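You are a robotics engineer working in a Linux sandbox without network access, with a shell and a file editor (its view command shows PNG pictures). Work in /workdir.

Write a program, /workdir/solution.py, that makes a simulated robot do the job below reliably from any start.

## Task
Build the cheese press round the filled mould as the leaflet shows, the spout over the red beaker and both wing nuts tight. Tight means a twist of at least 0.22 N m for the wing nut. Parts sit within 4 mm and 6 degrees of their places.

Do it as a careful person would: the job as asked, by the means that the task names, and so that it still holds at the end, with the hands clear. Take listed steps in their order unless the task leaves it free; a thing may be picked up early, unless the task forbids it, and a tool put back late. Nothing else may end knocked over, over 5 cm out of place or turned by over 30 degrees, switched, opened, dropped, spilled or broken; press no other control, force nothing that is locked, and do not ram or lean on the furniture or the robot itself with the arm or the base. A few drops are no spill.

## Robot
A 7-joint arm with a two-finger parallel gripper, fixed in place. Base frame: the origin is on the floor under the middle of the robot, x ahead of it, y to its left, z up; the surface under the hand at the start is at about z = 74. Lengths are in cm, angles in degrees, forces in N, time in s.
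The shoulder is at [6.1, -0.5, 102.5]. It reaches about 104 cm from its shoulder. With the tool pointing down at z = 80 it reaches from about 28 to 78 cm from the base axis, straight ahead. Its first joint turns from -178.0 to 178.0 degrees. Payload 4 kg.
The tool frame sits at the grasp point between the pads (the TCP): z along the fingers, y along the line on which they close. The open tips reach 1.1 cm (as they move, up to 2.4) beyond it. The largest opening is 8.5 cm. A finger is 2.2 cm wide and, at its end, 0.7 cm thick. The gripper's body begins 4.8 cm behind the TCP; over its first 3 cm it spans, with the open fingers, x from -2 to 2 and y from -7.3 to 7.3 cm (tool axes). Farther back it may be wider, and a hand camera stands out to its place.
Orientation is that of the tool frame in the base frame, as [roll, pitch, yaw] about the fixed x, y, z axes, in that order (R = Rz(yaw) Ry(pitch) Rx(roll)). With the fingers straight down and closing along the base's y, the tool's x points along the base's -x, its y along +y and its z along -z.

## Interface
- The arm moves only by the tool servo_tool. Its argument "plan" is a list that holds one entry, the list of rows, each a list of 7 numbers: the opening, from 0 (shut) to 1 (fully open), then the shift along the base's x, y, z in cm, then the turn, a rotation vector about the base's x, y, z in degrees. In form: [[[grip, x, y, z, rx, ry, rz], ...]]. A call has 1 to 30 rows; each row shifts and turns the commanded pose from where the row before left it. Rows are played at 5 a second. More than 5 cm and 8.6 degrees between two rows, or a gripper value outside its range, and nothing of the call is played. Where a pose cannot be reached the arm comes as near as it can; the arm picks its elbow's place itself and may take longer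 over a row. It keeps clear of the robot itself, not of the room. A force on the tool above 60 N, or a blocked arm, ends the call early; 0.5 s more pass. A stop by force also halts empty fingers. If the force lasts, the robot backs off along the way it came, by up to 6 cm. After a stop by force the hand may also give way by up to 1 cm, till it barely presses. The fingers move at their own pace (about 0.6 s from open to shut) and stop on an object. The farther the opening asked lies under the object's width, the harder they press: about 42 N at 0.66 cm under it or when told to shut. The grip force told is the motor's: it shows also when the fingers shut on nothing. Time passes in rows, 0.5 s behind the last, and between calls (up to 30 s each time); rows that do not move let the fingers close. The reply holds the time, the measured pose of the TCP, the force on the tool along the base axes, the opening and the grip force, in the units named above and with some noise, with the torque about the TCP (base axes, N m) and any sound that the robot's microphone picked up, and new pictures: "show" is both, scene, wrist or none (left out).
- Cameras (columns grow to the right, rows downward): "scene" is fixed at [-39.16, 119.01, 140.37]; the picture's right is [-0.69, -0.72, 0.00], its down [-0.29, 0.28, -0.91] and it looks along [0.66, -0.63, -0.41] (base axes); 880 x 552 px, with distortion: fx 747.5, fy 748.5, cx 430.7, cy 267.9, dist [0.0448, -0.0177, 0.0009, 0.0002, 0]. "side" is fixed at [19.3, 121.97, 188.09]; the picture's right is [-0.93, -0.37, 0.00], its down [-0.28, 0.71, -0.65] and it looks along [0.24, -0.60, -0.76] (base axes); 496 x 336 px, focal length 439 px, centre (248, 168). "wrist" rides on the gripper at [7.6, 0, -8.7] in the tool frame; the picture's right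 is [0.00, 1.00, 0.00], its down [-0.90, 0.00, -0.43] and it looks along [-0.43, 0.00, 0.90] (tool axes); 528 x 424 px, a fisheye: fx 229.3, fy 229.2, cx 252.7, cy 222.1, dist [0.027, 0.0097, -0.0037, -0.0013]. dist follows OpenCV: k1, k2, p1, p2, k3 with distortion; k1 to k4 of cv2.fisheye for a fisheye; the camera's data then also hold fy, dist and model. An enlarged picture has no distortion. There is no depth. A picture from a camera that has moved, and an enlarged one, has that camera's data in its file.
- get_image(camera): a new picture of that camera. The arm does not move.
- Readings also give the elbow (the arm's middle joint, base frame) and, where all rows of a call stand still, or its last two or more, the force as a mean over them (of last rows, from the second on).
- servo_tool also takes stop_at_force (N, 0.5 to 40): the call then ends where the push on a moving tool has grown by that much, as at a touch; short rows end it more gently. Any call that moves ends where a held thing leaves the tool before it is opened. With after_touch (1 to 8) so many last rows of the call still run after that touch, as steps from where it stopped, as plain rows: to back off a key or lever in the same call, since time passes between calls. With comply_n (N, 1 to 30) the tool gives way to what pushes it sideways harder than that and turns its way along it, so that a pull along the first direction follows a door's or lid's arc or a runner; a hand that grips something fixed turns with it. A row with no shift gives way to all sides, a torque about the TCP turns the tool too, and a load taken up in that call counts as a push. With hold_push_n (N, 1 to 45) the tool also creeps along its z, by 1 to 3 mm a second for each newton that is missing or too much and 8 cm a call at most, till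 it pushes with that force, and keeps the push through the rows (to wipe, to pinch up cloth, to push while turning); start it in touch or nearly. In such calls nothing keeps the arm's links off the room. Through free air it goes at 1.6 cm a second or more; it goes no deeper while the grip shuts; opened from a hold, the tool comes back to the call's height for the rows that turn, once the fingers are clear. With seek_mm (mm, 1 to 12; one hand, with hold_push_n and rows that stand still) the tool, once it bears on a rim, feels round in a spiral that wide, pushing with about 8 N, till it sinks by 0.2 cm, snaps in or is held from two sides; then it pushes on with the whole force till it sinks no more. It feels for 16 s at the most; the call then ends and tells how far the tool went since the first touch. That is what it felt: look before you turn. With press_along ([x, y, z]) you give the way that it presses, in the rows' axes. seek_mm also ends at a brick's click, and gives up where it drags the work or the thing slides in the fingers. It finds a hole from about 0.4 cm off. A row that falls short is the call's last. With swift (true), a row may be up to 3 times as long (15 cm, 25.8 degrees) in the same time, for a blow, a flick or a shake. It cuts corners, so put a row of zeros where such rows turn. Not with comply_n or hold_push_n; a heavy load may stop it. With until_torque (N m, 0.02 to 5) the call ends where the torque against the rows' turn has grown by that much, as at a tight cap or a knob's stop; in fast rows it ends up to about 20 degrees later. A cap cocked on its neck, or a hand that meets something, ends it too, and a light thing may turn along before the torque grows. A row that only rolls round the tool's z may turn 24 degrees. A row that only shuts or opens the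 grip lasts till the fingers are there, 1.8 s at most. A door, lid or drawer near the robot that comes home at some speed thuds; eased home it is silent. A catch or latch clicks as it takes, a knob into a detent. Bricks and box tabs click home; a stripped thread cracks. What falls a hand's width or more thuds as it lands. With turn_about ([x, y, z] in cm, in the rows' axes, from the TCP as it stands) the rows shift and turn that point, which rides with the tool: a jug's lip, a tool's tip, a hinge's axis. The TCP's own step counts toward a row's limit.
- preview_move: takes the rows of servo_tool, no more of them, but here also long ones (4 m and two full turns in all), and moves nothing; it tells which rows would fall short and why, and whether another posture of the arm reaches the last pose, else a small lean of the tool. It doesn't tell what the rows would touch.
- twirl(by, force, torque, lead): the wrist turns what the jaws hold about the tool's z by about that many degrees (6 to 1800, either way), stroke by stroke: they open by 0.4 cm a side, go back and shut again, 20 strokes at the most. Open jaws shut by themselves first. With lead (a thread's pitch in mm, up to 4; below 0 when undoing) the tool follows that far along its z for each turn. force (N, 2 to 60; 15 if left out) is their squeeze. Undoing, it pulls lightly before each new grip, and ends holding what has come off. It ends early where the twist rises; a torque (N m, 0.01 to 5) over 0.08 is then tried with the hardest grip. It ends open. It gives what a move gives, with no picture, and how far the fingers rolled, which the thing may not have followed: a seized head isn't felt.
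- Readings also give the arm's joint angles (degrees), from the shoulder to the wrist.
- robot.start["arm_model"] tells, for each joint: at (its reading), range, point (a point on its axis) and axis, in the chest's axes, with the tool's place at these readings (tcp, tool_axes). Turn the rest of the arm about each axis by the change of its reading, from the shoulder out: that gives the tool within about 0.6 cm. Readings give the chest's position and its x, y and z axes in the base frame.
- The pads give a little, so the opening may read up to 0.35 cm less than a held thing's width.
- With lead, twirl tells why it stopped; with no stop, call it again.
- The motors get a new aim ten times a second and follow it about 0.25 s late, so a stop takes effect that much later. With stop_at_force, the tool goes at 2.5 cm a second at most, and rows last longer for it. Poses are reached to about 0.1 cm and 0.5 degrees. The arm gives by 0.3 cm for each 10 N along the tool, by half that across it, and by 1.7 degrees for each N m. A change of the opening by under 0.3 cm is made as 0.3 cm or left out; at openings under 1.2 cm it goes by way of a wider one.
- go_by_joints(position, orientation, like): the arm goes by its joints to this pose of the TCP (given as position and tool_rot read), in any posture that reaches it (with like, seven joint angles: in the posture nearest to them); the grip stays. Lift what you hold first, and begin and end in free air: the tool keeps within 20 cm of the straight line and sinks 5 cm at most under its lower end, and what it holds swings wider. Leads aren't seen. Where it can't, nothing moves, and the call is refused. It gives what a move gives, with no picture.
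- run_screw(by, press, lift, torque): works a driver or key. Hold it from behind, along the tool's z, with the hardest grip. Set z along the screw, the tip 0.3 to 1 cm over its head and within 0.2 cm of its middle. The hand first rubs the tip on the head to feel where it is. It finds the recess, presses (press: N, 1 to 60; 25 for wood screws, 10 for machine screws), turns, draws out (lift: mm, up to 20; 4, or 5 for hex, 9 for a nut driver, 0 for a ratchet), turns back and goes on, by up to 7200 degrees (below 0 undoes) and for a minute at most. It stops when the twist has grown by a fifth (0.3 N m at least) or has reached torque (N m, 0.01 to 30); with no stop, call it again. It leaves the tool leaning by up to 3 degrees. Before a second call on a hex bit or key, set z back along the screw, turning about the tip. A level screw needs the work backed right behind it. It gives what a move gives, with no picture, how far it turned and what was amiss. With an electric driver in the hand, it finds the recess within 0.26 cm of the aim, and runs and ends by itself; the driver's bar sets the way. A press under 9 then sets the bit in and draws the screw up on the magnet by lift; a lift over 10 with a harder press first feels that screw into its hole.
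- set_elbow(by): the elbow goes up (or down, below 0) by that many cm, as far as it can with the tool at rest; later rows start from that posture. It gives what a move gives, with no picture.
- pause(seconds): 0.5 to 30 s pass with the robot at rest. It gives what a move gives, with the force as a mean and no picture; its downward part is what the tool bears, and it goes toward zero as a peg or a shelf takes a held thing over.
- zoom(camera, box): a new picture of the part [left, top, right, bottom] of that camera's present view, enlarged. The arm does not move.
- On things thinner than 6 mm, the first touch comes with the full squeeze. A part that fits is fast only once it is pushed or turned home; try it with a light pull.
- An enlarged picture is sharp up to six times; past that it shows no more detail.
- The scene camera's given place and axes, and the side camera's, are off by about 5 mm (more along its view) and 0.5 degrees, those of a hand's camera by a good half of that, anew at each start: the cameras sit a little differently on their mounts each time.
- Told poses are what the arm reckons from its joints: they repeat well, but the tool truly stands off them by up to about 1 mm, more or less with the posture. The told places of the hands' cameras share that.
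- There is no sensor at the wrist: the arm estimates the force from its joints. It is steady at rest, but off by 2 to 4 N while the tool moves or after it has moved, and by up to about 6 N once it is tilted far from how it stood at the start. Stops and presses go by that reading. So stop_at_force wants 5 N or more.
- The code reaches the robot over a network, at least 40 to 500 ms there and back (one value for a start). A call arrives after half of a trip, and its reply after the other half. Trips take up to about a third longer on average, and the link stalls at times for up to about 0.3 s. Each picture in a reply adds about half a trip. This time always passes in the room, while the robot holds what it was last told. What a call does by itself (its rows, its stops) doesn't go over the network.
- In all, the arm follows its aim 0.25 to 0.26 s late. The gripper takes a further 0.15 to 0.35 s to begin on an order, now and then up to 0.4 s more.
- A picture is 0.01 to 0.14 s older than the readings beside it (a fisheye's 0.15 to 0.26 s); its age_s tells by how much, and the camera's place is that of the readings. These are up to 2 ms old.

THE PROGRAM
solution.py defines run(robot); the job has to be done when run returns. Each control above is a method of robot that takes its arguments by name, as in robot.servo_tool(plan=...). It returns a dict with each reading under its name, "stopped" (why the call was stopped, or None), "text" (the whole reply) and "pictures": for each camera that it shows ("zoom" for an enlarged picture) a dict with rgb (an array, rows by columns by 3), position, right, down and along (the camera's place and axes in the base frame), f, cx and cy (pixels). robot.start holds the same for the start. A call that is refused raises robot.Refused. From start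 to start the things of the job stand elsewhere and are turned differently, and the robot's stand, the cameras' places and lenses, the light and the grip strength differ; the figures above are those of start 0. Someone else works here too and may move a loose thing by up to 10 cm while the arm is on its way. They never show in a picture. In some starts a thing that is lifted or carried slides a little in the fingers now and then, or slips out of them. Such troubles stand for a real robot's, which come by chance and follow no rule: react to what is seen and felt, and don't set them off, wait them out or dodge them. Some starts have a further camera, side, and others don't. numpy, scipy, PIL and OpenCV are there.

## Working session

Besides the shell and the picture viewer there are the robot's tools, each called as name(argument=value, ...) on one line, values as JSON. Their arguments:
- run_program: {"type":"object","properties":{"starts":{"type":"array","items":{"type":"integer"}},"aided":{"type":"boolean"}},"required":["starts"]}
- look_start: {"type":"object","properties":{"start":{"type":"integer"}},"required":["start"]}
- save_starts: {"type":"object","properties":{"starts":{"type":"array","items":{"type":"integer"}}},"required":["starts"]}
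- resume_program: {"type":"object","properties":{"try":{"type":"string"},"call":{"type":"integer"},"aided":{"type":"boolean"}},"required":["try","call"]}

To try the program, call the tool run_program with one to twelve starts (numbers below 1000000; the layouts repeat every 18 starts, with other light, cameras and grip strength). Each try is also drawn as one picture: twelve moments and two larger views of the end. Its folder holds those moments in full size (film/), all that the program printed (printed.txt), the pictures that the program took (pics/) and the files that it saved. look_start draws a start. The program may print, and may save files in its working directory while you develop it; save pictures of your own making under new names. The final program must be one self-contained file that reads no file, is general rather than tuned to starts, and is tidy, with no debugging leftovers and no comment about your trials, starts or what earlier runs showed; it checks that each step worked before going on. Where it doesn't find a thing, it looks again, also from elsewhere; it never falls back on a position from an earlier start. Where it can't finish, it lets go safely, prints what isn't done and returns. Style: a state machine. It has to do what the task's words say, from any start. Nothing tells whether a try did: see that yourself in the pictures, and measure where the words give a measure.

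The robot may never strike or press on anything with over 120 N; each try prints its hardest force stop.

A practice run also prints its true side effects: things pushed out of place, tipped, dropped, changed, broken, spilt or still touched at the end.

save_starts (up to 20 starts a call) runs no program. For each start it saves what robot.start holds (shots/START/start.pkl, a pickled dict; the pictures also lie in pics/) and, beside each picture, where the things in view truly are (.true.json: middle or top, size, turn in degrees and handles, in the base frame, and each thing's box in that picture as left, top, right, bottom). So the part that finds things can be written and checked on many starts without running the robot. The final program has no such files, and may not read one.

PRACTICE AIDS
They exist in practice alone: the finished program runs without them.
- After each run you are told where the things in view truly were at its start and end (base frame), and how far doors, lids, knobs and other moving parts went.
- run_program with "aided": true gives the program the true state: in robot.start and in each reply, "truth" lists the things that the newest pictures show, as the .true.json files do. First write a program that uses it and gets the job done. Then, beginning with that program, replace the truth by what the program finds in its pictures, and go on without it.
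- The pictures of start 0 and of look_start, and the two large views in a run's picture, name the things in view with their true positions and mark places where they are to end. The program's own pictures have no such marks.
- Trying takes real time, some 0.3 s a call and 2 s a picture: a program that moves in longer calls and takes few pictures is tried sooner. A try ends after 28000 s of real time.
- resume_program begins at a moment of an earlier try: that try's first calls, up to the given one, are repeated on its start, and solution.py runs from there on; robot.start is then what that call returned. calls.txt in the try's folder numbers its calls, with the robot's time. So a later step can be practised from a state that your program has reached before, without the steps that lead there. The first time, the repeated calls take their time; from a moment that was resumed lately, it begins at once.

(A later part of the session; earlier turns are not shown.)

```bash
cd /workdir
for s in 24 25 30 32 34; do echo "--- $s"; grep -a -B3 -A8 -m1 "SETBACK the wing nut is not where" runs/022_start$s/log.txt | grep -aE "nut" | sed -E 's/ +/ /g' | cut -c1-120; done; grep -a "found wing" runs/022_start24/log.txt | cut -c1-90 | head -8; cat dev/show.py | head -30
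```

```text
--- 24
[771] == wing nut cost 37.4 tilt -30 az -49->60 [0. 1.77 2.46]
[780] fit approach wing nut #160 sup 0.40 [ 48.6 -17.9 74.81] yaw 44.15 lean 90.0
[780] SETBACK the wing nut is not where it was
[780] RECOVER the wing nut is not where it was
[792] found wing nut [46.39 -2.39 74.81] yaw 77 lean 90 #164
[799] found wing nut [ 48.67 -17.89 74.81] yaw 41 lean 90 #170
--- 25
[732] == wing nut cost 0.4 tilt 0 az -0->93 [0. 0. 2.7]
[736] fit approach wing nut #191 sup 0.41 [48.13 -7.01 73.96] yaw -93.31 lean 0.0
[736] SETBACK the wing nut is not where it was
[736] RECOVER the wing nut is not where it was
[750] found wing nut [48. -6.99 73.97] yaw 73 lean 0 #200
[750] == wing nut cost 0.4 tilt 0 az -17->93 [0. 0. 2.7]
--- 30
[734] == wing nut cost 0.4 tilt 0 az -0->103 [0. 0. 2.7]
[738] fit approach wing nut #143 sup 0.43 [ 48.19 -16.99 73.94] yaw -86.11 lean 0.0
[738] SETBACK the wing nut is not where it was
[738] RECOVER the wing nut is not where it was
[754] found wing nut [ 48.1 -16.96 73.94] yaw 107 lean 0 #151
[754] == wing nut cost 0.5 tilt -0 az 17->103 [0. 0. 2.7]
--- 32
[891] == wing nut cost 0.4 tilt 0 az -30->99 [0. 0. 2.7]
[895] fit approach wing nut #152 sup 0.35 [ 40.08 -28.97 73.95] yaw -124.76 lean 0.0
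[895] SETBACK the wing nut is not where it was
[895] RECOVER the wing nut is not where it was
[916] found wing nut [ 40.03 -28.89 73.95] yaw 43 lean 0 #160
[916] == wing nut cost 0.4 tilt -0 az -47->99 [0. 0. 2.7]
--- 34
[631] == wing nut cost 1.6 tilt 0 az -0->111 [0. 0. 2.7]
[637] fit approach wing nut #134 sup 0.41 [ 44.06 -26.96 73.96] yaw -94.17 lean 0.0
[637] SETBACK the wing nut is not where it was
[637] RECOVER the wing nut is not where it was
[648] found wing nut [83.51 -8.15 74.84] yaw 141 lean 90 #139
[652] found wing nut [ 43.96 -27.01 73.96] yaw 72 lean 0 #142
[12]   found wing nut [46.32 -2.42 74.88] yaw 77 lean 90 #5
[12]   found wing nut [47.17  6.67 74.88] yaw 174 lean 90 #7
[484]   found wing nut [47.27  6.7  74.81] yaw 174 lean 90 #99
[484]   found wing nut [46.42 -2.4  74.81] yaw 77 lean 90 #100
[764]   found wing nut [46.41 -2.4  74.81] yaw 77 lean 90 #150
[771]   found wing nut [ 48.68 -17.92  74.81] yaw 41 lean 90 #156
[792]   found wing nut [46.39 -2.39 74.81] yaw 77 lean 90 #164
[799]   found wing nut [ 48.67 -17.89  74.81] yaw 41 lean 90 #170
exec(open('/workdir/dev/lib.py').read())
# usage: show.py run cols scale start:i,j,k ...
r=sys.argv[1]; ims=[]; raw=os.environ.get('RAW')
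for a in sys.argv[4:]:
    s,I=a.split(':'); S=shots(r,s)
    for i in I.split(','):
        for j in (range(int(i.split('..')[0]),int(i.split('..')[1])+1) if '..' in i else [int(i)]):
            v=mkview(S[j]); im=bgr(v,f'{s}:{j}')
            for n,(name,px) in enumerate([] if raw else v.fits):
                for u in px: cv2.circle(im,tuple(np.round(u*16).astype(int)),13,[(0,0,255),(255,0,255),(255,0,0),(0,200,0)][n%4],-1,cv2.LINE_AA,4)
            ims.append(im if im.shape[1]<=528 else cv2.resize(im,None,fx=528/im.shape[0],fy=528/im.shape[0])[:,int((im.shape[1]*528/im.shape[0]-528)/2):][:,:528])
mont(ims,'/workdir/v/a.png',int(sys.argv[2]),float(sys.argv[3]))
```

```bash
cd /workdir; ls; wc -l src/*.py; cat build.sh; cat src/j_job.py
```

```text
__pycache__
build.sh
dev
pics
runs
shots
solution.py
src
src_v1
start0
v
  233 src/a_geom.py
  195 src/b_view.py
   67 src/c_hand.py
  263 src/d_arm.py
  167 src/e_parts.py
   62 src/f_sight.py
  168 src/g_plan.py
  227 src/h_bench.py
  372 src/j_job.py
 1754 total
#!/bin/bash
cd /workdir
if [ -z "$1" ]; then cat src/*.py > solution.py; else cat src/*.py dev/dbg.py "$@" > solution.py; fi
python3 -m py_compile solution.py
# ---------------------------------------------------------------- the job

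PATIENCE = 7
SNUG, TIGHT = 22.33, 0.35
IN_HAND = vec(0.3, 0.03, 0.3, 0.4, 1.5, 0.4)
SEATED = vec(0.3, 0.3, 0.1, 0.5, 0.5, 3)
STATIONS = [(12, 46), (-25, 46), (48, 46), (15, 32), (-35, 32), (55, 32), (30, 60), (-10, 62)]


class Job:
    """The state machine. Each state is a method that gives the next state."""

    def __init__(self, robot):
        self.arm = Arm(robot)
        self.bench = Bench(self.arm)
        self.steps = list(STEPS)
        self.part = self.transfer = self.hold = self.held = self.grip_width = self.shift = None
        self.setbacks, self.calibrated = [], False

    def run(self):
        state = self.start
        while state:
            try:
                state = state()
            except (Setback, self.arm.robot.Refused) as setback:
                self.setbacks.append(str(setback))
                if state == self.give_up:
                    return
                state = self.recover if len(self.setbacks) <= PATIENCE else self.give_up

    # helpers

    def spheres(self):
        spheres = hand_spheres(round(self.arm.width, 1))
        if self.held:
            carried = self.part.kind.spheres
            spheres = np.vstack([spheres, np.c_[self.held @ carried[:, :3], carried[:, 3]]])
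        return spheres

    def route(self, goal, bend=None):
        return self.bench.planner(self.held and self.part).route(self.arm.aim, goal, self.spheres(), bend)

    def travel(self, goal):
        """Takes the hand to the goal by a free way. A wrist that is wound up is unwound first."""
        arm = self.arm
        wound = max(abs(arm.joints[[4, 6]])) > 168 or (arm.bend() < 0 < arm.slack_at(goal, 1))
        if wound and not self.held and norm(goal.p - arm.aim.p) > 6:
            self.rise()
            arm.unwind(self.bench.station(arm.bearing(arm.aim.p), 46))
        way = self.route(goal, arm.bend()) or self.route(goal)
        if not way:
            raise Setback("found no free way for the arm")
        arm.go(*way)
        arm.raise_elbow()
        self.follow()

    def rise(self):
        """Takes the hand well over everything, drawing it in as far as its reach demands."""
        arm = self.arm
        inward, height = -toward(arm.bearing(arm.aim.p)), max(0, self.bench.level + 33 - arm.aim.p[2])
        radius = norm((arm.aim.p - arm.shoulder)[:2])
        goal = arm.aim.moved(height * UP + max(0, radius - 56) * inward)
        if norm(goal.p - arm.aim.p) > 1:
            arm.move(*(self.route(goal) or [arm.aim.moved(height * UP), goal]), rest=1, stop_at_force=15)
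        if arm.tool.p[2] < self.bench.level + 25:
            raise Setback("the arm does not get clear of the table")

    def follow(self):
        if self.held:
            self.part.pose = self.arm.tool @ self.held

    def measure_held(self):
        """Finds how the part sits in the fingers."""
        self.follow()
        part, arm = self.part, self.arm
        view = self.bench.close_up(part.points[arm.sees(part.points, arm.tool)])
        self.follow()
        prior = {"expected": arm.tool @ self.transfer.hold.tool.inv(), "basis": Pose(arm.tool @ (1.5 * UP), arm.tool.R)}
        pose, support = fit_pose([view], part.kind, part.pose, IN_HAND, reaches=FINE[1:], **prior)
        slid = best_shift([view], part.kind, part.pose, lattice(1.2, 0, 1.2, step=0.08) @ arm.tool.R.T, 0.06)
        slid, slid_support = fit_pose([view], part.kind, slid, IN_HAND * [2, 1, 2, 1, 3, 1], **prior)
        if slid_support > support + 0.1:
            pose, support = slid, slid_support
        if support < 0.4:
            raise Setback(f"the {part.kind.name} is not in the fingers as it was")
        self.held = self.likely(arm.tool.inv() @ pose)
        self.follow()

    def likely(self, found):
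        """Tempers a pose in the hand along the line of sight, where a picture of a small part tells little."""
        kind, gripped = self.part.kind, self.transfer.hold.tool.inv()
        middle = np.clip(gripped.inv() @ (1.5 * UP), *kind.bounds)
        slide, sight = found @ middle - gripped @ middle, unit(found @ middle - self.arm.mount.p)
        doubt, spread = 0.6 / np.ptp(kind.points[:, 1]), 0.08 + 1.5 * norm(np.cross(slide, sight))
        return found.moved(-(slide @ sight) * sight * doubt ** 2 / (doubt ** 2 + spread ** 2))

    def seat(self):
        """Where the part in the hand belongs, turned as it was planned."""
        press, period = self.bench.press, self.part.kind is not NUT and self.part.kind.period
        yaw = wrap(self.transfer.target.yaw - press.pose.yaw)
        return press.pose @ upright(self.steps[0].place, period * round(yaw / period) if period else yaw)

    def vantage(self):
        """A tool pose near the seat from which the camera sees the mouth past the part in the hand."""
        arm, bench, step = self.arm, self.bench, self.steps[0]
        above = (self.seat() @ self.held.inv()).moved((step.depth + 1.2) * UP)
        planner, spheres, options = bench.planner(self.part), self.spheres(), []
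        for offset in (distance * toward(hand_azimuth(above.R) + angle) + height * UP for angle in range(0, 360, 45)
                       for distance in (2, 2.7, 3.6, 5, 7.5) for height in (0, 3, 7)):
            tool = above.moved(offset)
            if planner.is_free(tool, spheres, 0.8):
                eye = (tool @ arm.mount).p
                points = bench.mouth(step, eye)[:, :3]
                seen = np.all([arm.sees(points + 0.45 * toward(angle), tool, [Thing(step.kind, tool @ self.held)])
                               for angle in range(0, 360, 90)], axis=0)
                options.append((-unit(points[seen] - eye)[:, 2].sum(), norm(offset), tool))
        most = max((option[0] for option in options), default=0)
        return max(options, key=lambda option: min(option[0] / most, 0.9) - 0.05 * option[1])[2] if most else above

    def put_down(self):
        """Sets the part in the hand down at the target of its transfer."""
        arm, transfer = self.arm, self.transfer
        self.travel((transfer.target @ self.held.inv()).moved(transfer.entry * UP))
        self.measure_held()
        goal = transfer.target @ self.held.inv()
        arm.go(goal.moved(0.8 * UP), step=1.2)
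        arm.feel(goal.moved(-0.3 * UP), 6, 0.15, enough=0.5)
        self.let_go()
        self.part.pose = transfer.target

    def let_go(self):
        self.arm.grip(self.hold.opening)
        self.held = None
        self.arm.go(self.arm.aim.moved(self.transfer.entry * UP), step=1.2)

    def loose_nuts(self):
        return [nut for nut in self.bench.nuts if nut.twist <= TIGHT]

    def stroke(self, most, pace, torque):
        """Takes a new hold on the nut and turns it by so many degrees at the most, or till it resists.

        Gives the twist that it bore at the end, and whether it held the hand up."""
        arm, nut = self.arm, self.part
        self.hold, tool, angle = nut.stroke.next(nut.pose)
        arm.go(tool, degrees=14, swift=True)
        arm.grip(self.hold.width - 1.0)
        if abs(arm.width - self.hold.width) > 0.4 or arm.width < 0.15:
            raise Setback("the fingers missed the wing nut")
        angle, before = min(angle, most), hand_azimuth(arm.tool.R)
        stopped = arm.screw(nut.pose.p, angle, pace, rest=3, until_torque=torque)
        nut.advance(angle - wrap(hand_azimuth(arm.tool.R) - before + angle))
        twist = arm.unload(self.hold.opening, nut.pose.p)
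        lag = self.bench.measure_nut(nut)
        if angle > 45 and not stopped and lag < 6:
            nut.stalls = 0
        return twist, stopped or lag >= 6

    # states

    def start(self):
        arm, bench = self.arm, self.bench
        arm.grip(FULL_OPENING)
        arm.go(Pose((*arm.tool.p[:2], max(arm.tool.p[2], bench.level + 33)), arm.tool.R))
        for station in STATIONS:
            arm.go(bench.station(*station))
            if arm.calibrate_camera():
                break
        return self.survey

    def survey(self):
        """Looks over the table, station by station, till all loose things are found."""
        arm, bench = self.arm, self.bench
        arm.grip(FULL_OPENING)
        if self.calibrated:
            self.travel(bench.overlook(bench.press.pose.p))
            bench.measure_base()
        for index, station in enumerate(STATIONS):
            self.travel(bench.station(*station))
            if not index:
                bench.forget()
            bench.scan()
            if not bench.missing and (index >= 2 or self.calibrated):
                break
        if not bench.press:
            raise Setback("did not find the base")
        if self.calibrated:
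            return self.choose
        bench.outline_table()
        return self.calibrate

    def calibrate(self):
        """Looks at the base with the hand turned in several ways, to learn how the hand truly stands."""
        arm, bench, views = self.arm, self.bench, []
        bearing = arm.bearing(bench.press.pose.p)
        radius = min(norm((bench.press.pose.p - arm.shoulder)[:2]) - 6, 54)
        for azimuth, tilt in ((0, 45), (-65, 30), (-120, 10), (0, 0), (65, 30), (120, 10)):
            tool = Pose(bench.station(bearing, radius).p - 4 * UP, hand_axes(bearing + azimuth, tilt))
            if bench.planner().is_free(tool, self.spheres(), 3):
                self.travel(tool)
                views.append(bench.close_up(bench.press.points))
        bench.press.pose = arm.calibrate_tool(views, BASE, bench.press.pose)
        bench.level, self.calibrated = bench.press.pose.p[2], True
        return self.choose

    def choose(self):
        if len(self.bench.nuts) == 2 and self.loose_nuts():
            return self.reach_nut
        if not self.steps:
            return self.finish
        step, bench = self.steps[0], self.bench
        options = {bench.transfer(part, step): part for part in bench.loose if part.kind is step.kind}
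        self.transfer = cheapest(options)
        if not self.transfer:
            raise Setback(f"found no way to carry the {step.kind.name}")
        self.part, self.hold = options[self.transfer], self.transfer.hold
        return self.approach

    def approach(self):
        arm, bench, part, transfer = self.arm, self.bench, self.part, self.transfer
        part.pose = transfer.source
        arm.grip(transfer.hold.opening)
        self.travel((part.pose @ transfer.hold.tool).moved(transfer.lift * UP))
        pose, support = bench.measure(part, bench.close_up(part.points))
        if support < 0.45:
            raise Setback(f"the {part.kind.name} is not where it was")
        part.pose = pose
        return self.grasp

    def grasp(self):
        arm, part, transfer = self.arm, self.part, self.transfer
        hold = transfer.hold
        grasp = part.pose @ hold.tool
        arm.settle(grasp.moved(transfer.lift * UP))
        if arm.feel(grasp, 9, 0.5, enough=0.2) > 0.25:
            raise Setback(f"the fingers met something over the {part.kind.name}")
        arm.grip(hold.width - 1.0)
        if abs(arm.width - hold.width) > 0.4 or arm.width < 0.15:
            raise Setback(f"the fingers missed the {part.kind.name}")
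        self.held, self.grip_width = hold.tool.inv(), arm.width
        arm.go(arm.aim.moved(transfer.lift * UP), step=1.2)
        self.measure_held()
        return self.carry if transfer.final else self.set_down

    def set_down(self):
        self.put_down()
        return self.choose

    def carry(self):
        self.travel(self.vantage())
        self.measure_held()
        if self.bench.measure_base() > 1:
            return self.carry
        self.shift = self.bench.measure_mouth(self.steps[0])
        return self.start_nut if self.part.kind is NUT else self.insert

    def insert(self):
        arm, step = self.arm, self.steps[0]
        goal = self.seat().moved(self.shift) @ self.held.inv()
        above = goal.moved((step.depth + 1.2) * UP)
        self.travel(above)
        arm.settle(goal.moved((step.depth + 0.35) * UP))
        if not arm.feel(goal.moved(max(step.depth - 0.7, 0) * UP), 5, 0.1) and step.depth > 0.7:
            arm.feel(goal, 6, 0.25, enough=0.2)
        self.follow()
        if self.part.pose.p[2] < self.seat().p[2] + 0.3:
            return self.release
        arm.move(above, step=0.5)
        raise Setback(f"the {step.kind.name} does not go into its place")

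    def release(self):
        """Lets the part go and looks whether it stays in its place."""
        bench, part = self.bench, self.part
        seat = part.pose = self.seat()
        self.let_go()
        for second_look in (False, True):
            if second_look:
                self.travel(bench.overlook(seat.p))
            pose, support = bench.measure(part, bench.close_up(part.points), SEATED, 0.6)
            if support > 0.3 and norm(pose.p - seat.p) < 0.7:
                bench.attach(part, seat)
                return self.next_step
        raise Setback(f"the {part.kind.name} did not stay in its place")

    def next_step(self):
        self.steps.pop(0)
        self.setbacks = []
        return self.choose

    def start_nut(self):
        """Sets a wing nut on the tip of its rod and gives it a first turn."""
        arm, bench = self.arm, self.bench
        seat = self.seat().moved(self.shift)
        goal, nut = seat @ self.held.inv(), Nut(seat, bench.stroke(seat.p, self.part))
        self.travel(goal.moved(1.4 * UP))
        arm.settle(goal.moved(0.5 * UP))
        if not 0 < arm.feel(goal.moved(-0.6 * UP), 5, 0.06, enough=0.8) < 1.05:
            arm.move(goal.moved(1.4 * UP), step=0.5)
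            raise Setback("the wing nut does not meet the tip of its rod")
        arm.screw(seat.p, nut.stroke.span, rest=1)
        nut.pose = upright(seat.p, seat.yaw - nut.stroke.span)
        self.let_go()
        bench.loose[bench.loose.index(self.part)] = nut
        bench.measure_nut(nut, anew=True)
        bench.loose.remove(nut)
        bench.nuts.append(nut)
        return self.next_step

    def reach_nut(self):
        """Puts the open fingers round the loose nut that stands highest, so that the top bar comes down level."""
        arm, bench = self.arm, self.bench
        nut = self.part = max(self.loose_nuts(), key=lambda nut: nut.pose.p[2] - 0.01 * norm(nut.pose.p - arm.tool.p))
        hold, tool, _ = nut.stroke.next(nut.pose)
        arm.grip(hold.opening)
        self.travel(tool.moved(LIFT * UP))
        if bench.measure_base() > 1:
            return self.reach_nut
        bench.measure_nut(nut, anew=True)
        arm.go(nut.stroke.next(nut.pose)[1], step=1.2)
        bench.measure_nut(nut, anew=True)
        return self.turn_nut

    def turn_nut(self):
        """One stroke down the thread, a slow one near the washer."""
        nut = self.part
        snug = nut.pose.p[2] < self.bench.level + SNUG
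        if snug and any(other.pose.p[2] > self.bench.level + SNUG for other in self.loose_nuts()):
            return self.leave_nut
        if nut.pose.p[2] < self.bench.level + SNUG - 0.8 or nut.stalls > 8:
            nut.stalls = 0
            raise Setback("the wing nut does not get tight")
        twist, checked = self.stroke(180, 3.2 if snug else 8.3, 0.4)
        return self.prove_nut if checked or twist > TIGHT else self.turn_nut

    def prove_nut(self):
        """A few degrees more, to measure the twist that the nut withstands."""
        nut = self.part
        twist, _ = self.stroke(5 + 2 * (nut.stalls % 4), 3.2, 0.9)
        nut.twist, nut.stalls = max(nut.twist, twist), nut.stalls + 1
        return self.leave_nut if nut.twist > TIGHT else self.turn_nut

    def leave_nut(self):
        self.arm.go(self.arm.aim.moved(LIFT * UP), step=1.2)
        return self.choose

    def recover(self):
        """Goes on with the part if it is still in the hand, and else looks over the table again."""
        arm = self.arm
        arm.pause(0.5)
        if self.held and abs(arm.width - self.grip_width) < 0.25:
            return self.carry if self.transfer.final else self.set_down
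        self.held = None
        arm.grip(max(arm.opening, self.hold.opening if self.hold else 0))
        arm.move(arm.aim.moved(LIFT * UP), step=1.2, stop_at_force=15)
        return self.survey

    def give_up(self):
        """Puts back what the hand holds, and tells what is not done."""
        undone = [step.kind.name for step in self.steps] + ["tightening a wing nut" for _ in self.loose_nuts()]
        print("Not done:", ", ".join(undone) or "taking the hand clear", "- the last trouble:", self.setbacks[-1])
        if self.held:
            self.transfer.target, self.transfer.entry = self.transfer.source, self.transfer.lift
            self.put_down()
        self.arm.grip(max(self.arm.opening, self.hold.opening if self.hold else 0))
        self.rise()

    def finish(self):
        self.rise()
        print("The press is built; the wing nuts withstood", *(f"{nut.twist:.2f}" for nut in self.bench.nuts), "N m.")


def run(robot):
    Job(robot).run()
```

```bash
cd /workdir; cat src/a_geom.py src/b_view.py src/c_hand.py
```

```text
from functools import cached_property, lru_cache

import cv2
import numpy as np
from scipy.sparse.csgraph import dijkstra
from scipy.spatial.transform import Rotation

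UP = np.array([0.0, 0.0, 1.0])


# ---------------------------------------------------------------- geometry

def vec(*values):
    return np.array(values, float)


def norm(v):
    return float(np.linalg.norm(v))


def unit(v):
    return v / np.maximum(np.linalg.norm(v, axis=-1, keepdims=True), 1e-9)


def wrap(angle, period=360.0):
    return (angle + period / 2) % period - period / 2


def heading(v):
    return float(np.degrees(np.arctan2(v[1], v[0])))


def toward(azimuth):
    return vec(np.cos(np.radians(azimuth)), np.sin(np.radians(azimuth)), 0)


def turn(*rotvec):
    return Rotation.from_rotvec(rotvec, degrees=True).as_matrix()


def rotvec_of(R):
    return Rotation.from_matrix(R).as_rotvec(degrees=True)


class Pose:
    """A rigid frame: origin p, axes R."""

    def __init__(self, p, R=None):
        self.p = np.array(p, float)
        self.R = np.eye(3) if R is None else R

    def __matmul__(self, other):
        if isinstance(other, Pose):
            return Pose(self.R @ other.p + self.p, self.R @ other.R)
        return np.asarray(other, float) @ self.R.T + self.p

    def inv(self):
        return Pose(-self.R.T @ self.p, self.R.T)

    def moved(self, shift):
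        return Pose(self.p + shift, self.R)

    @property
    def yaw(self):
        return heading(self.R[:, 0])

    @property
    def lean(self):
        return float(np.degrees(np.arccos(np.clip(self.R[2, 2], -1, 1))))


def upright(p, yaw=0.0):
    return Pose(p, turn(0, 0, yaw))


# Edges are arrays of rows [point, tangent].

def segment(a, b, count=None):
    a, b = np.array(a, float), np.array(b, float)
    count = count or int(np.ceil(4.5 * np.sqrt(norm(b - a))))
    points = a + np.outer((np.arange(count) + 0.5) / count, b - a)
    return np.hstack([points, np.tile(unit(b - a), (count, 1))])


def circle(radius, z, centre=(0, 0)):
    count = int(36 * np.sqrt(radius))
    a = np.linspace(0, 2 * np.pi, count, endpoint=False)
    return np.c_[centre[0] + radius * np.cos(a), centre[1] + radius * np.sin(a), np.full(count, z),
                 -np.sin(a), np.cos(a), np.zeros(count)]


def placed(pose, edges):
    return np.hstack([pose @ edges[:, :3], edges[:, 3:] @ pose.R.T])


# ---------------------------------------------------------------- solids

SKIN = 0.04


class Solid:
    """A plane shape drawn out from z0 to z1 in a frame of its own."""

    def __init__(self, z0, z1, frame):
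        self.z0, self.z1 = z0, z1
        self.frame = frame or Pose((0, 0, 0))
        self.into = self.frame.inv()

    def distance(self, points):
        local = self.into @ points
        side = self.side_distance(local[..., :2])
        level = np.maximum(self.z0 - local[..., 2], local[..., 2] - self.z1)
        return np.hypot(np.maximum(side, 0), np.maximum(level, 0)) + np.minimum(np.maximum(side, level), 0)

    def hides(self, eye, points):
        """Which sight lines from the eye to the points pass through the solid."""
        eye = self.into @ eye
        sight = self.into @ points - eye
        rise = np.where(abs(sight[:, 2]) < 1e-9, 1e-9, sight[:, 2])
        a, b = (self.z0 + SKIN - eye[2]) / rise, (self.z1 - SKIN - eye[2]) / rise
        enter, leave = np.maximum(np.minimum(a, b), 0), np.minimum(np.maximum(a, b), 1)
        return (enter < leave) & self.crossed(eye[:2], sight[:, :2], enter, leave)

    def edges(self, eye):
        return placed(self.frame, np.vstack(self.lines(self.into @ eye)))

    @cached_property
    def points(self):
        return self.edges(vec(40, 30, 50))[:, :3]


class Tube(Solid):
    def __init__(self, outer, z0, z1, inner=0.0, frame=None):
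        super().__init__(z0, z1, frame)
        self.outer, self.inner = outer, inner

    def side_distance(self, flat):
        radius = np.hypot(flat[..., 0], flat[..., 1])
        return np.maximum(radius - self.outer, self.inner - radius if self.inner else -np.inf)

    def crossed(self, eye, sight, enter, leave):
        nearest = np.clip(-(sight @ eye) / np.maximum((sight ** 2).sum(1), 1e-9), enter, leave)
        near, first, last = (np.hypot(*(eye + t[:, None] * sight).T) for t in (nearest, enter, leave))
        return (near < self.outer - SKIN) & (np.maximum(first, last) > (self.inner and self.inner + SKIN))

    def lines(self, eye):
        lines = [circle(radius, z) for radius in (self.outer, self.inner) if radius for z in (self.z0, self.z1)]
        if norm(eye[:2]) > 1.1 * self.outer:
            half = np.degrees(np.arccos(self.outer / norm(eye[:2])))
            for side in (-1, 1):
                foot = self.outer * toward(heading(eye) + side * half)
                lines.append(segment(foot + self.z0 * UP, foot + self.z1 * UP))
        return lines


class Prism(Solid):
    """A convex polygon, its corners given anticlockwise."""

    def __init__(self, corners, z0, z1, frame=None):
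        super().__init__(z0, z1, frame)
        self.corners = np.array(corners, float)
        self.normals = unit(np.roll(self.corners, -1, 0) - self.corners)[:, ::-1] * [1, -1]
        self.offsets = (self.normals * self.corners).sum(1)

    def side_distance(self, flat):
        return (flat @ self.normals.T - self.offsets).max(-1)

    def crossed(self, eye, sight, enter, leave):
        outward = sight @ self.normals.T
        t = (self.offsets - SKIN - self.normals @ eye) / np.where(abs(outward) < 1e-9, 1e-9, outward)
        inward = outward <= -1e-9
        return np.maximum(enter, np.where(inward, t, 0).max(1)) < np.minimum(leave, np.where(inward, 1, t).min(1))

    def lines(self, eye):
        lines = []
        for a, b in zip(self.corners, np.roll(self.corners, -1, 0)):
            lines += [segment((*a, z), (*b, z)) for z in (self.z0, self.z1)]
            if len(self.corners) == 4:
                lines.append(segment((*a, self.z0), (*a, self.z1)))
        return lines


def box(x0, x1, y0, y1, z0, z1):
    return Prism([(x0, y0), (x1, y0), (x1, y1), (x0, y1)], z0, z1)


class Shape:
    """Solids that move together. Marks are further edges on them; faint solids show no clear edges."""

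    def __init__(self, solids, marks=(), faint=()):
        self.solids, self.marks, self.clear = solids + list(faint), list(marks), solids

    @cached_property
    def points(self):
        return np.vstack([solid.points for solid in self.solids])

    @cached_property
    def bounds(self):
        return self.points.min(0), self.points.max(0)

    def distance(self, points):
        return np.min([solid.distance(points) for solid in self.solids], axis=0)

    def hides(self, eye, points):
        return np.any([np.zeros(len(points), bool)] + [solid.hides(eye, points) for solid in self.solids], axis=0)

    def edges(self, eye):
        """The edges that the eye sees."""
        edges = np.vstack([solid.edges(eye) for solid in self.clear] + self.marks)
        return edges[~self.hides(eye, edges[:, :3])]


class Thing:
    """A shape at a pose. It can stand in a larger shape like a solid."""

    def __init__(self, kind, pose):
        self.kind, self.pose = kind, pose

    @property
    def points(self):
        return self.pose @ self.kind.points

    def distance(self, points):
        return self.kind.distance(self.pose.inv() @ points)

    def hides(self, eye, points):
        into = self.pose.inv()
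        return self.kind.hides(into @ eye, into @ points)

    def edges(self, eye):
        return placed(self.pose, self.kind.edges(self.pose.inv() @ eye))


# ---------------------------------------------------------------- pictures

MODEL_ERROR = 0.012
FINE = (0.25, 0.15, 0.08, 0.06)


class View:
    """An undistorted picture with the true place of its camera."""

    def __init__(self, picture, camera, hand):
        self.rgb = picture["rgb"]
        self.f, self.centre = picture["f"], vec(picture["cx"], picture["cy"]) - 0.5
        self.camera, self.hand = camera, hand
        self.image = cv2.GaussianBlur(np.sqrt(self.rgb.astype(np.float32) * 255), (0, 0), 0.7)
        self.blurred = {}
        self.size = vec(self.rgb.shape[1], self.rgb.shape[0])

    def project(self, points):
        local = (points - self.camera.p) @ self.camera.R
        return self.f * local[..., :2] / np.maximum(local[..., 2:], 0.1) + self.centre

    def rays(self, pixels):
        flat = (pixels - self.centre) / self.f
        return unit(np.concatenate([flat, np.ones(flat.shape[:-1] + (1,))], -1) @ self.camera.R.T)

    def on_level(self, pixels, z):
        rays = self.rays(np.asarray(pixels, float))
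        return self.camera.p + rays * ((z - self.camera.p[2]) / rays[..., 2:])

    def pixels_per_cm(self, point):
        return self.f / max(0.1, (point - self.camera.p) @ self.camera.R[:, 2])

    def shows(self, points, obstacles=()):
        """Which points are in the picture, hidden neither by the hand nor by the obstacles."""
        pixels = self.project(points)
        seen = np.all((pixels > 3) & (pixels < self.size - 4), 1)
        seen &= (points - self.camera.p) @ self.camera.R[:, 2] > 1
        for thing in self.hand + list(obstacles):
            seen[seen] = ~thing.hides(self.camera.p, points[seen])
        return seen

    @cached_property
    def colours(self):
        """Masks of the colour classes, judged against the table's green in the same picture."""
        logs = np.log(cv2.GaussianBlur(self.rgb, (0, 0), 0.7).astype(np.float32) + 8)
        tints = np.dstack([logs[..., 0] - logs[..., 1], logs[..., 2] - logs[..., 1], logs[..., 1]])
        green = (tints[..., 0] < -0.08) & (tints[..., 1] < -0.02) & (tints[..., 2] > 3.8)
        tints -= np.median(tints[green], 0) if green.mean() > 0.01 else vec(-0.23, -0.12, 5.1)
        red, blue, light = tints.transpose(2, 0, 1)
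        wood = (red > 0.3) & (red < 0.78) & (blue < 0.04)
        return {"table": (red < 0.08) & (abs(blue + 0.02) < 0.08),
                "red": red > 0.66,
                "blue": (blue > 0.2) & (red < 0.08),
                "light wood": wood & (light - blue > 0.12),
                "dark wood": wood & (light - blue < 0.2),
                "brass": (red > 0.15) & (red < 0.55) & (blue < -0.04) & (light > -0.6),
                "pale": (red > 0.09) & (red < 0.34) & (blue > -0.2) & (light > -0.55),
                "black": (light < -0.35) & (blue > 0.05) & (red < 0.25)}

    def covered(self, things):
        """A mask of the pixels that these things cover."""
        mask = np.zeros(self.rgb.shape[:2], np.uint8)
        for thing in things:
            for solid in thing.kind.solids:
                points = thing.pose @ solid.points
                points = points[(points - self.camera.p) @ self.camera.R[:, 2] > 1]
                if len(points):
                    cv2.fillConvexPoly(mask, cv2.convexHull(np.round(self.project(points)).astype(np.int32)), 1)
        return cv2.dilate(mask, np.ones((3, 3))) > 0

    def normals(self, edges):
        along = unit(self.project(edges[:, :3] + 0.01 * edges[:, 3:]) - self.project(edges[:, :3]))
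        return along[:, ::-1] * [-1, 1]

    def edge_offsets(self, edges, radius):
        """For each edge point the nearby image edge across it: its pixel, normal and strength."""
        pixels, normals = self.project(edges[:, :3]), self.normals(edges)
        steps = np.arange(-radius - 1, radius + 1.01, 0.5)
        line = pixels[:, None] + steps[:, None] * normals[:, None]
        along = (normals[:, ::-1] * [1, -1])[:, None]
        profile = sum(sample(self.image, line + k * along) for k in (-1.5, 0, 1.5)) / 3
        strength = np.linalg.norm(profile[:, 2:] - profile[:, :-2], axis=2)
        steps, middle = steps[2:-2], strength[:, 1:-1]
        peak = (middle >= strength[:, :-2]) & (middle > strength[:, 2:])
        merit = peak * np.sqrt(middle) * np.exp(-(steps / radius) ** 2)
        rows, best = np.arange(len(edges)), merit.argmax(1)
        left, top, right = (strength[rows, best + k] for k in range(3))
        offset = steps[best] + 0.25 * (left - right) / np.minimum(left - 2 * top + right, -1e-6)
        found = peak[rows, best]
        return pixels + (offset * found)[:, None] * normals, normals, top * found

    def edge_scores(self, edges, shifts, blur):
        """How well the edges lie on image edges at each of the given shifts in space."""
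        if blur not in self.blurred:
            self.blurred[blur] = cv2.GaussianBlur(self.image, (0, 0), blur)
        image = self.blurred[blur]
        across, scores = self.normals(edges) * blur, []
        for some in np.array_split(shifts, 1 + len(shifts) // 5000):
            pixels = self.project(edges[None, :, :3] + some[:, None])
            contrast = np.linalg.norm(sample(image, pixels + across) - sample(image, pixels - across), axis=2)
            scores.append((contrast / (contrast + 25)).mean(1))
        return np.concatenate(scores)


def sample(image, pixels):
    """Interpolated image values at an array of pixels of two dimensions."""
    return cv2.remap(image, np.ascontiguousarray(pixels, np.float32), None, cv2.INTER_LINEAR,
                     borderMode=cv2.BORDER_REPLICATE)


def visible_edges(view, shape, pose, obstacles=()):
    edges = shape.edges(pose.inv() @ view.camera.p)
    return edges[view.shows(pose @ edges[:, :3], obstacles)]


def best_shift(views, shape, pose, shifts, blur, obstacles=()):
    """The pose, moved by that one of the shifts which puts its edges best on those in the views."""
    scores = -1e-3 * np.linalg.norm(shifts, axis=1)
    for view in views:
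        edges = placed(pose, visible_edges(view, shape, pose, obstacles))
        if len(edges):
            pixels = max(1.0, blur * view.pixels_per_cm(edges[:, :3].mean(0)))
            scores += view.edge_scores(edges[::1 + len(edges) // 250], shifts, pixels)
    return pose.moved(shifts[scores.argmax()])


def best_turn(view, shape, pose, yaws, obstacles=()):
    """The pose, turned about the vertical by that one of the yaws which suits the view best."""
    def score(trial):
        edges = placed(trial, visible_edges(view, shape, trial, obstacles))
        return view.edge_scores(edges, np.zeros((1, 3)), 1.5)[0] if len(edges) else 0

    return max((Pose(pose.p, turn(0, 0, yaw) @ pose.R) for yaw in yaws), key=score)


def adjust(views, shape, posed, x, spread, obstacles, reaches):
    """Adjusts the numbers x till the shape's edges, at posed(x, view), lie on those in the views.

    spread holds how far each number is expected to be from 0, reaches how far, in cm, edges are
    sought in each round. Gives x and its support: the share of the edge points that found an edge."""
    def misses(y):
        return np.concatenate([((view.project(posed(y, view) @ points) - pixels) * normals).sum(1)
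                               for view, points, pixels, normals in matches])

    support = 0.0
    for reach in reaches:
        matches, rows = [], [np.zeros((0, 3))]
        for view in views:
            edges = visible_edges(view, shape, posed(x, view), obstacles)
            if len(edges):
                seen = placed(posed(x, view), edges)
                scale = view.pixels_per_cm(seen[:, :3].mean(0))
                radius = np.clip(round(reach * scale), 2, 14)
                pixels, normals, strength = view.edge_offsets(seen, radius)
                matches.append((view, edges[:, :3], pixels, normals))
                trust = 20 / len(edges) / (0.1 + (MODEL_ERROR * scale) ** 2)
                rows.append([(found, trust, radius / 4) for found in np.clip((strength - 2) / 6, 0, 1)])
        found, trust, tolerance = np.vstack(rows).T
        if len(found) < 15:
            return x, 0.0
        for _ in range(4):
            miss = misses(x)
            slope = np.transpose([(misses(x + step) - miss) * 1e3 for step in np.diag(spread) * 1e-3])
            weighted = slope.T * (found * trust / (1 + (miss / tolerance) ** 2))
            x = x - spread * np.linalg.solve(weighted @ slope + np.eye(len(x)), weighted @ miss + x / spread)
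        support = float(np.mean((abs(misses(x)) < 2.6 * tolerance) & (found > 0.3)))
    return x, support


def fit_pose(views, shape, pose, spread, obstacles=(), expected=None, basis=None, reaches=FINE):
    """The pose near this one that suits the views best, and its support.

    spread tells how far it may be from the expected pose, along and about the axes of the basis."""
    expected = expected or pose
    basis = basis or Pose(expected.p)
    relative = basis.inv() @ expected
    change = basis.inv() @ pose @ relative.inv()

    def posed(x, _=None):
        return basis @ nudge(x) @ relative

    best, support = adjust(views, shape, posed, np.r_[change.p, rotvec_of(change.R)], spread, obstacles, reaches)
    return posed(best), support


def nudge(x):
    return Pose(x[:3], turn(*x[3:6]))


def lattice(*ranges, step):
    """The points of a grid that spans plus and minus the ranges."""
    axes = [np.arange(-(size // step), size // step + 1) * step for size in ranges]
    return np.stack(np.meshgrid(*axes), -1).reshape(-1, len(ranges))


# ---------------------------------------------------------------- the hand

FULL_OPENING = 8.54
PAD_HALF_WIDTH = 1.1


def tip_reach(opening):
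    """How far the finger tips stand beyond the TCP at this opening."""
    return np.sqrt(5.75 ** 2 - (opening / 2 - 0.57) ** 2) - 3.3


def hand_axes(azimuth, tilt=0.0):
    """Fingers down with the camera toward the azimuth; a tilt points the fingers that way too."""
    return turn(0, 0, azimuth) @ turn(0, -tilt, 0) @ np.diag([1.0, -1.0, -1.0])


def hand_azimuth(R):
    return heading(R[:, 1]) + 90


def pad_edges():
    """The edges of the fully open pads that the hand's camera sees."""
    parts = []
    for side in (-1, 1):
        face, rubber, back = side * (FULL_OPENING / 2 + vec(0, 0.155, 0.662))
        parts += [segment((1.1, rubber, -2.4), (1.1, rubber, 0.6), 20),
                  segment((1.1, back, -2.4), (1.1, back, -0.3), 14),
                  segment((1.1, rubber, -2.657), (1.1, back, -2.657), 10),
                  segment((-1.1, face, -2.0), (-1.1, face, 0.6), 20),
                  segment((-0.6, face, 1.1), (0.6, face, 1.1), 14),
                  segment((1.0, rubber, 0.879), (1.0, back, 0.879), 10)]
    return np.vstack(parts)


@lru_cache(maxsize=None)
def hand_shape(opening):
    """The hand in the tool frame, as far as it stands in its camera's way."""
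    tip, half = tip_reach(opening), opening / 2
    solids = [box(-4, 2.15, -4.2, 4.2, -14, -4.65)]
    for side in (-1, 1):
        for x, inner, outer, rear, front in ((1.21, half - 0.1, half + 0.79, tip - 3.9, tip + 0.1),
                                             (0.89, half, half + 1.49, tip - 3.9, tip - 0.36),
                                             (2.15, half - 0.14, half + 4.0, -9.0, tip - 3.45),
                                             (2.15, half / 2, half + 0.1, -9.0, tip - 5.0)):
            solids.append(box(-x, x, *sorted((side * inner, side * outer)), rear, front))
    return Shape(solids)


@lru_cache(maxsize=None)
def hand_spheres(opening):
    """The hand and wrist as rows [centre, radius] in the tool frame; all but the pads have some margin."""
    tip, half = tip_reach(opening), opening / 2
    swing = tip - 1.1
    rows = [(0, 0, -z, 3.9) for z in (11, 14, 17)] + [(0, 0, -z, 4.8) for z in (21, 26, 31)]
    rows += [(0, y, z, 2.1) for y in (-1.7, 0, 1.7) for z in (-6.8, -8.5)]
    rows += [(-4.6, y, z, 1.4) for y in (-0.9, 0.9) for z in (-8.5, -9.7, -10.9)]
    rows += [(8.1, 0, -9.6, 2.9), (5.4, 0, -11.2, 1.2)] + [(6.2, y, -14.6, 2.0) for y in (-2.8, 0, 2.8)]
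    pads = []
    for side in (-1, 1):
        pads += [(x, side * (half + 0.35), tip - z, 0.35) for x in (-0.75, 0, 0.75) for z in (0.35, 1.1, 2, 3.2)]
        pads += [(0, side * (half + 0.65), tip - z, 0.75) for z in (1.3, 2.3, 3.3)]
        for x in (-0.9, 0.9):
            rows += [(x * 1.3, side * (half + 0.8), tip - 4.4, 0.9), (x, side * (half + 2.4), tip - 5.0, 0.85),
                     (x, side * (half / 2 + 4.3), 1.4 * swing - 6.9, 0.85), (x, side * 6.1, 2 * swing - 8.7, 0.85)]
    return np.vstack([pads, np.add(rows, (0, 0, 0, 0.3))])
```

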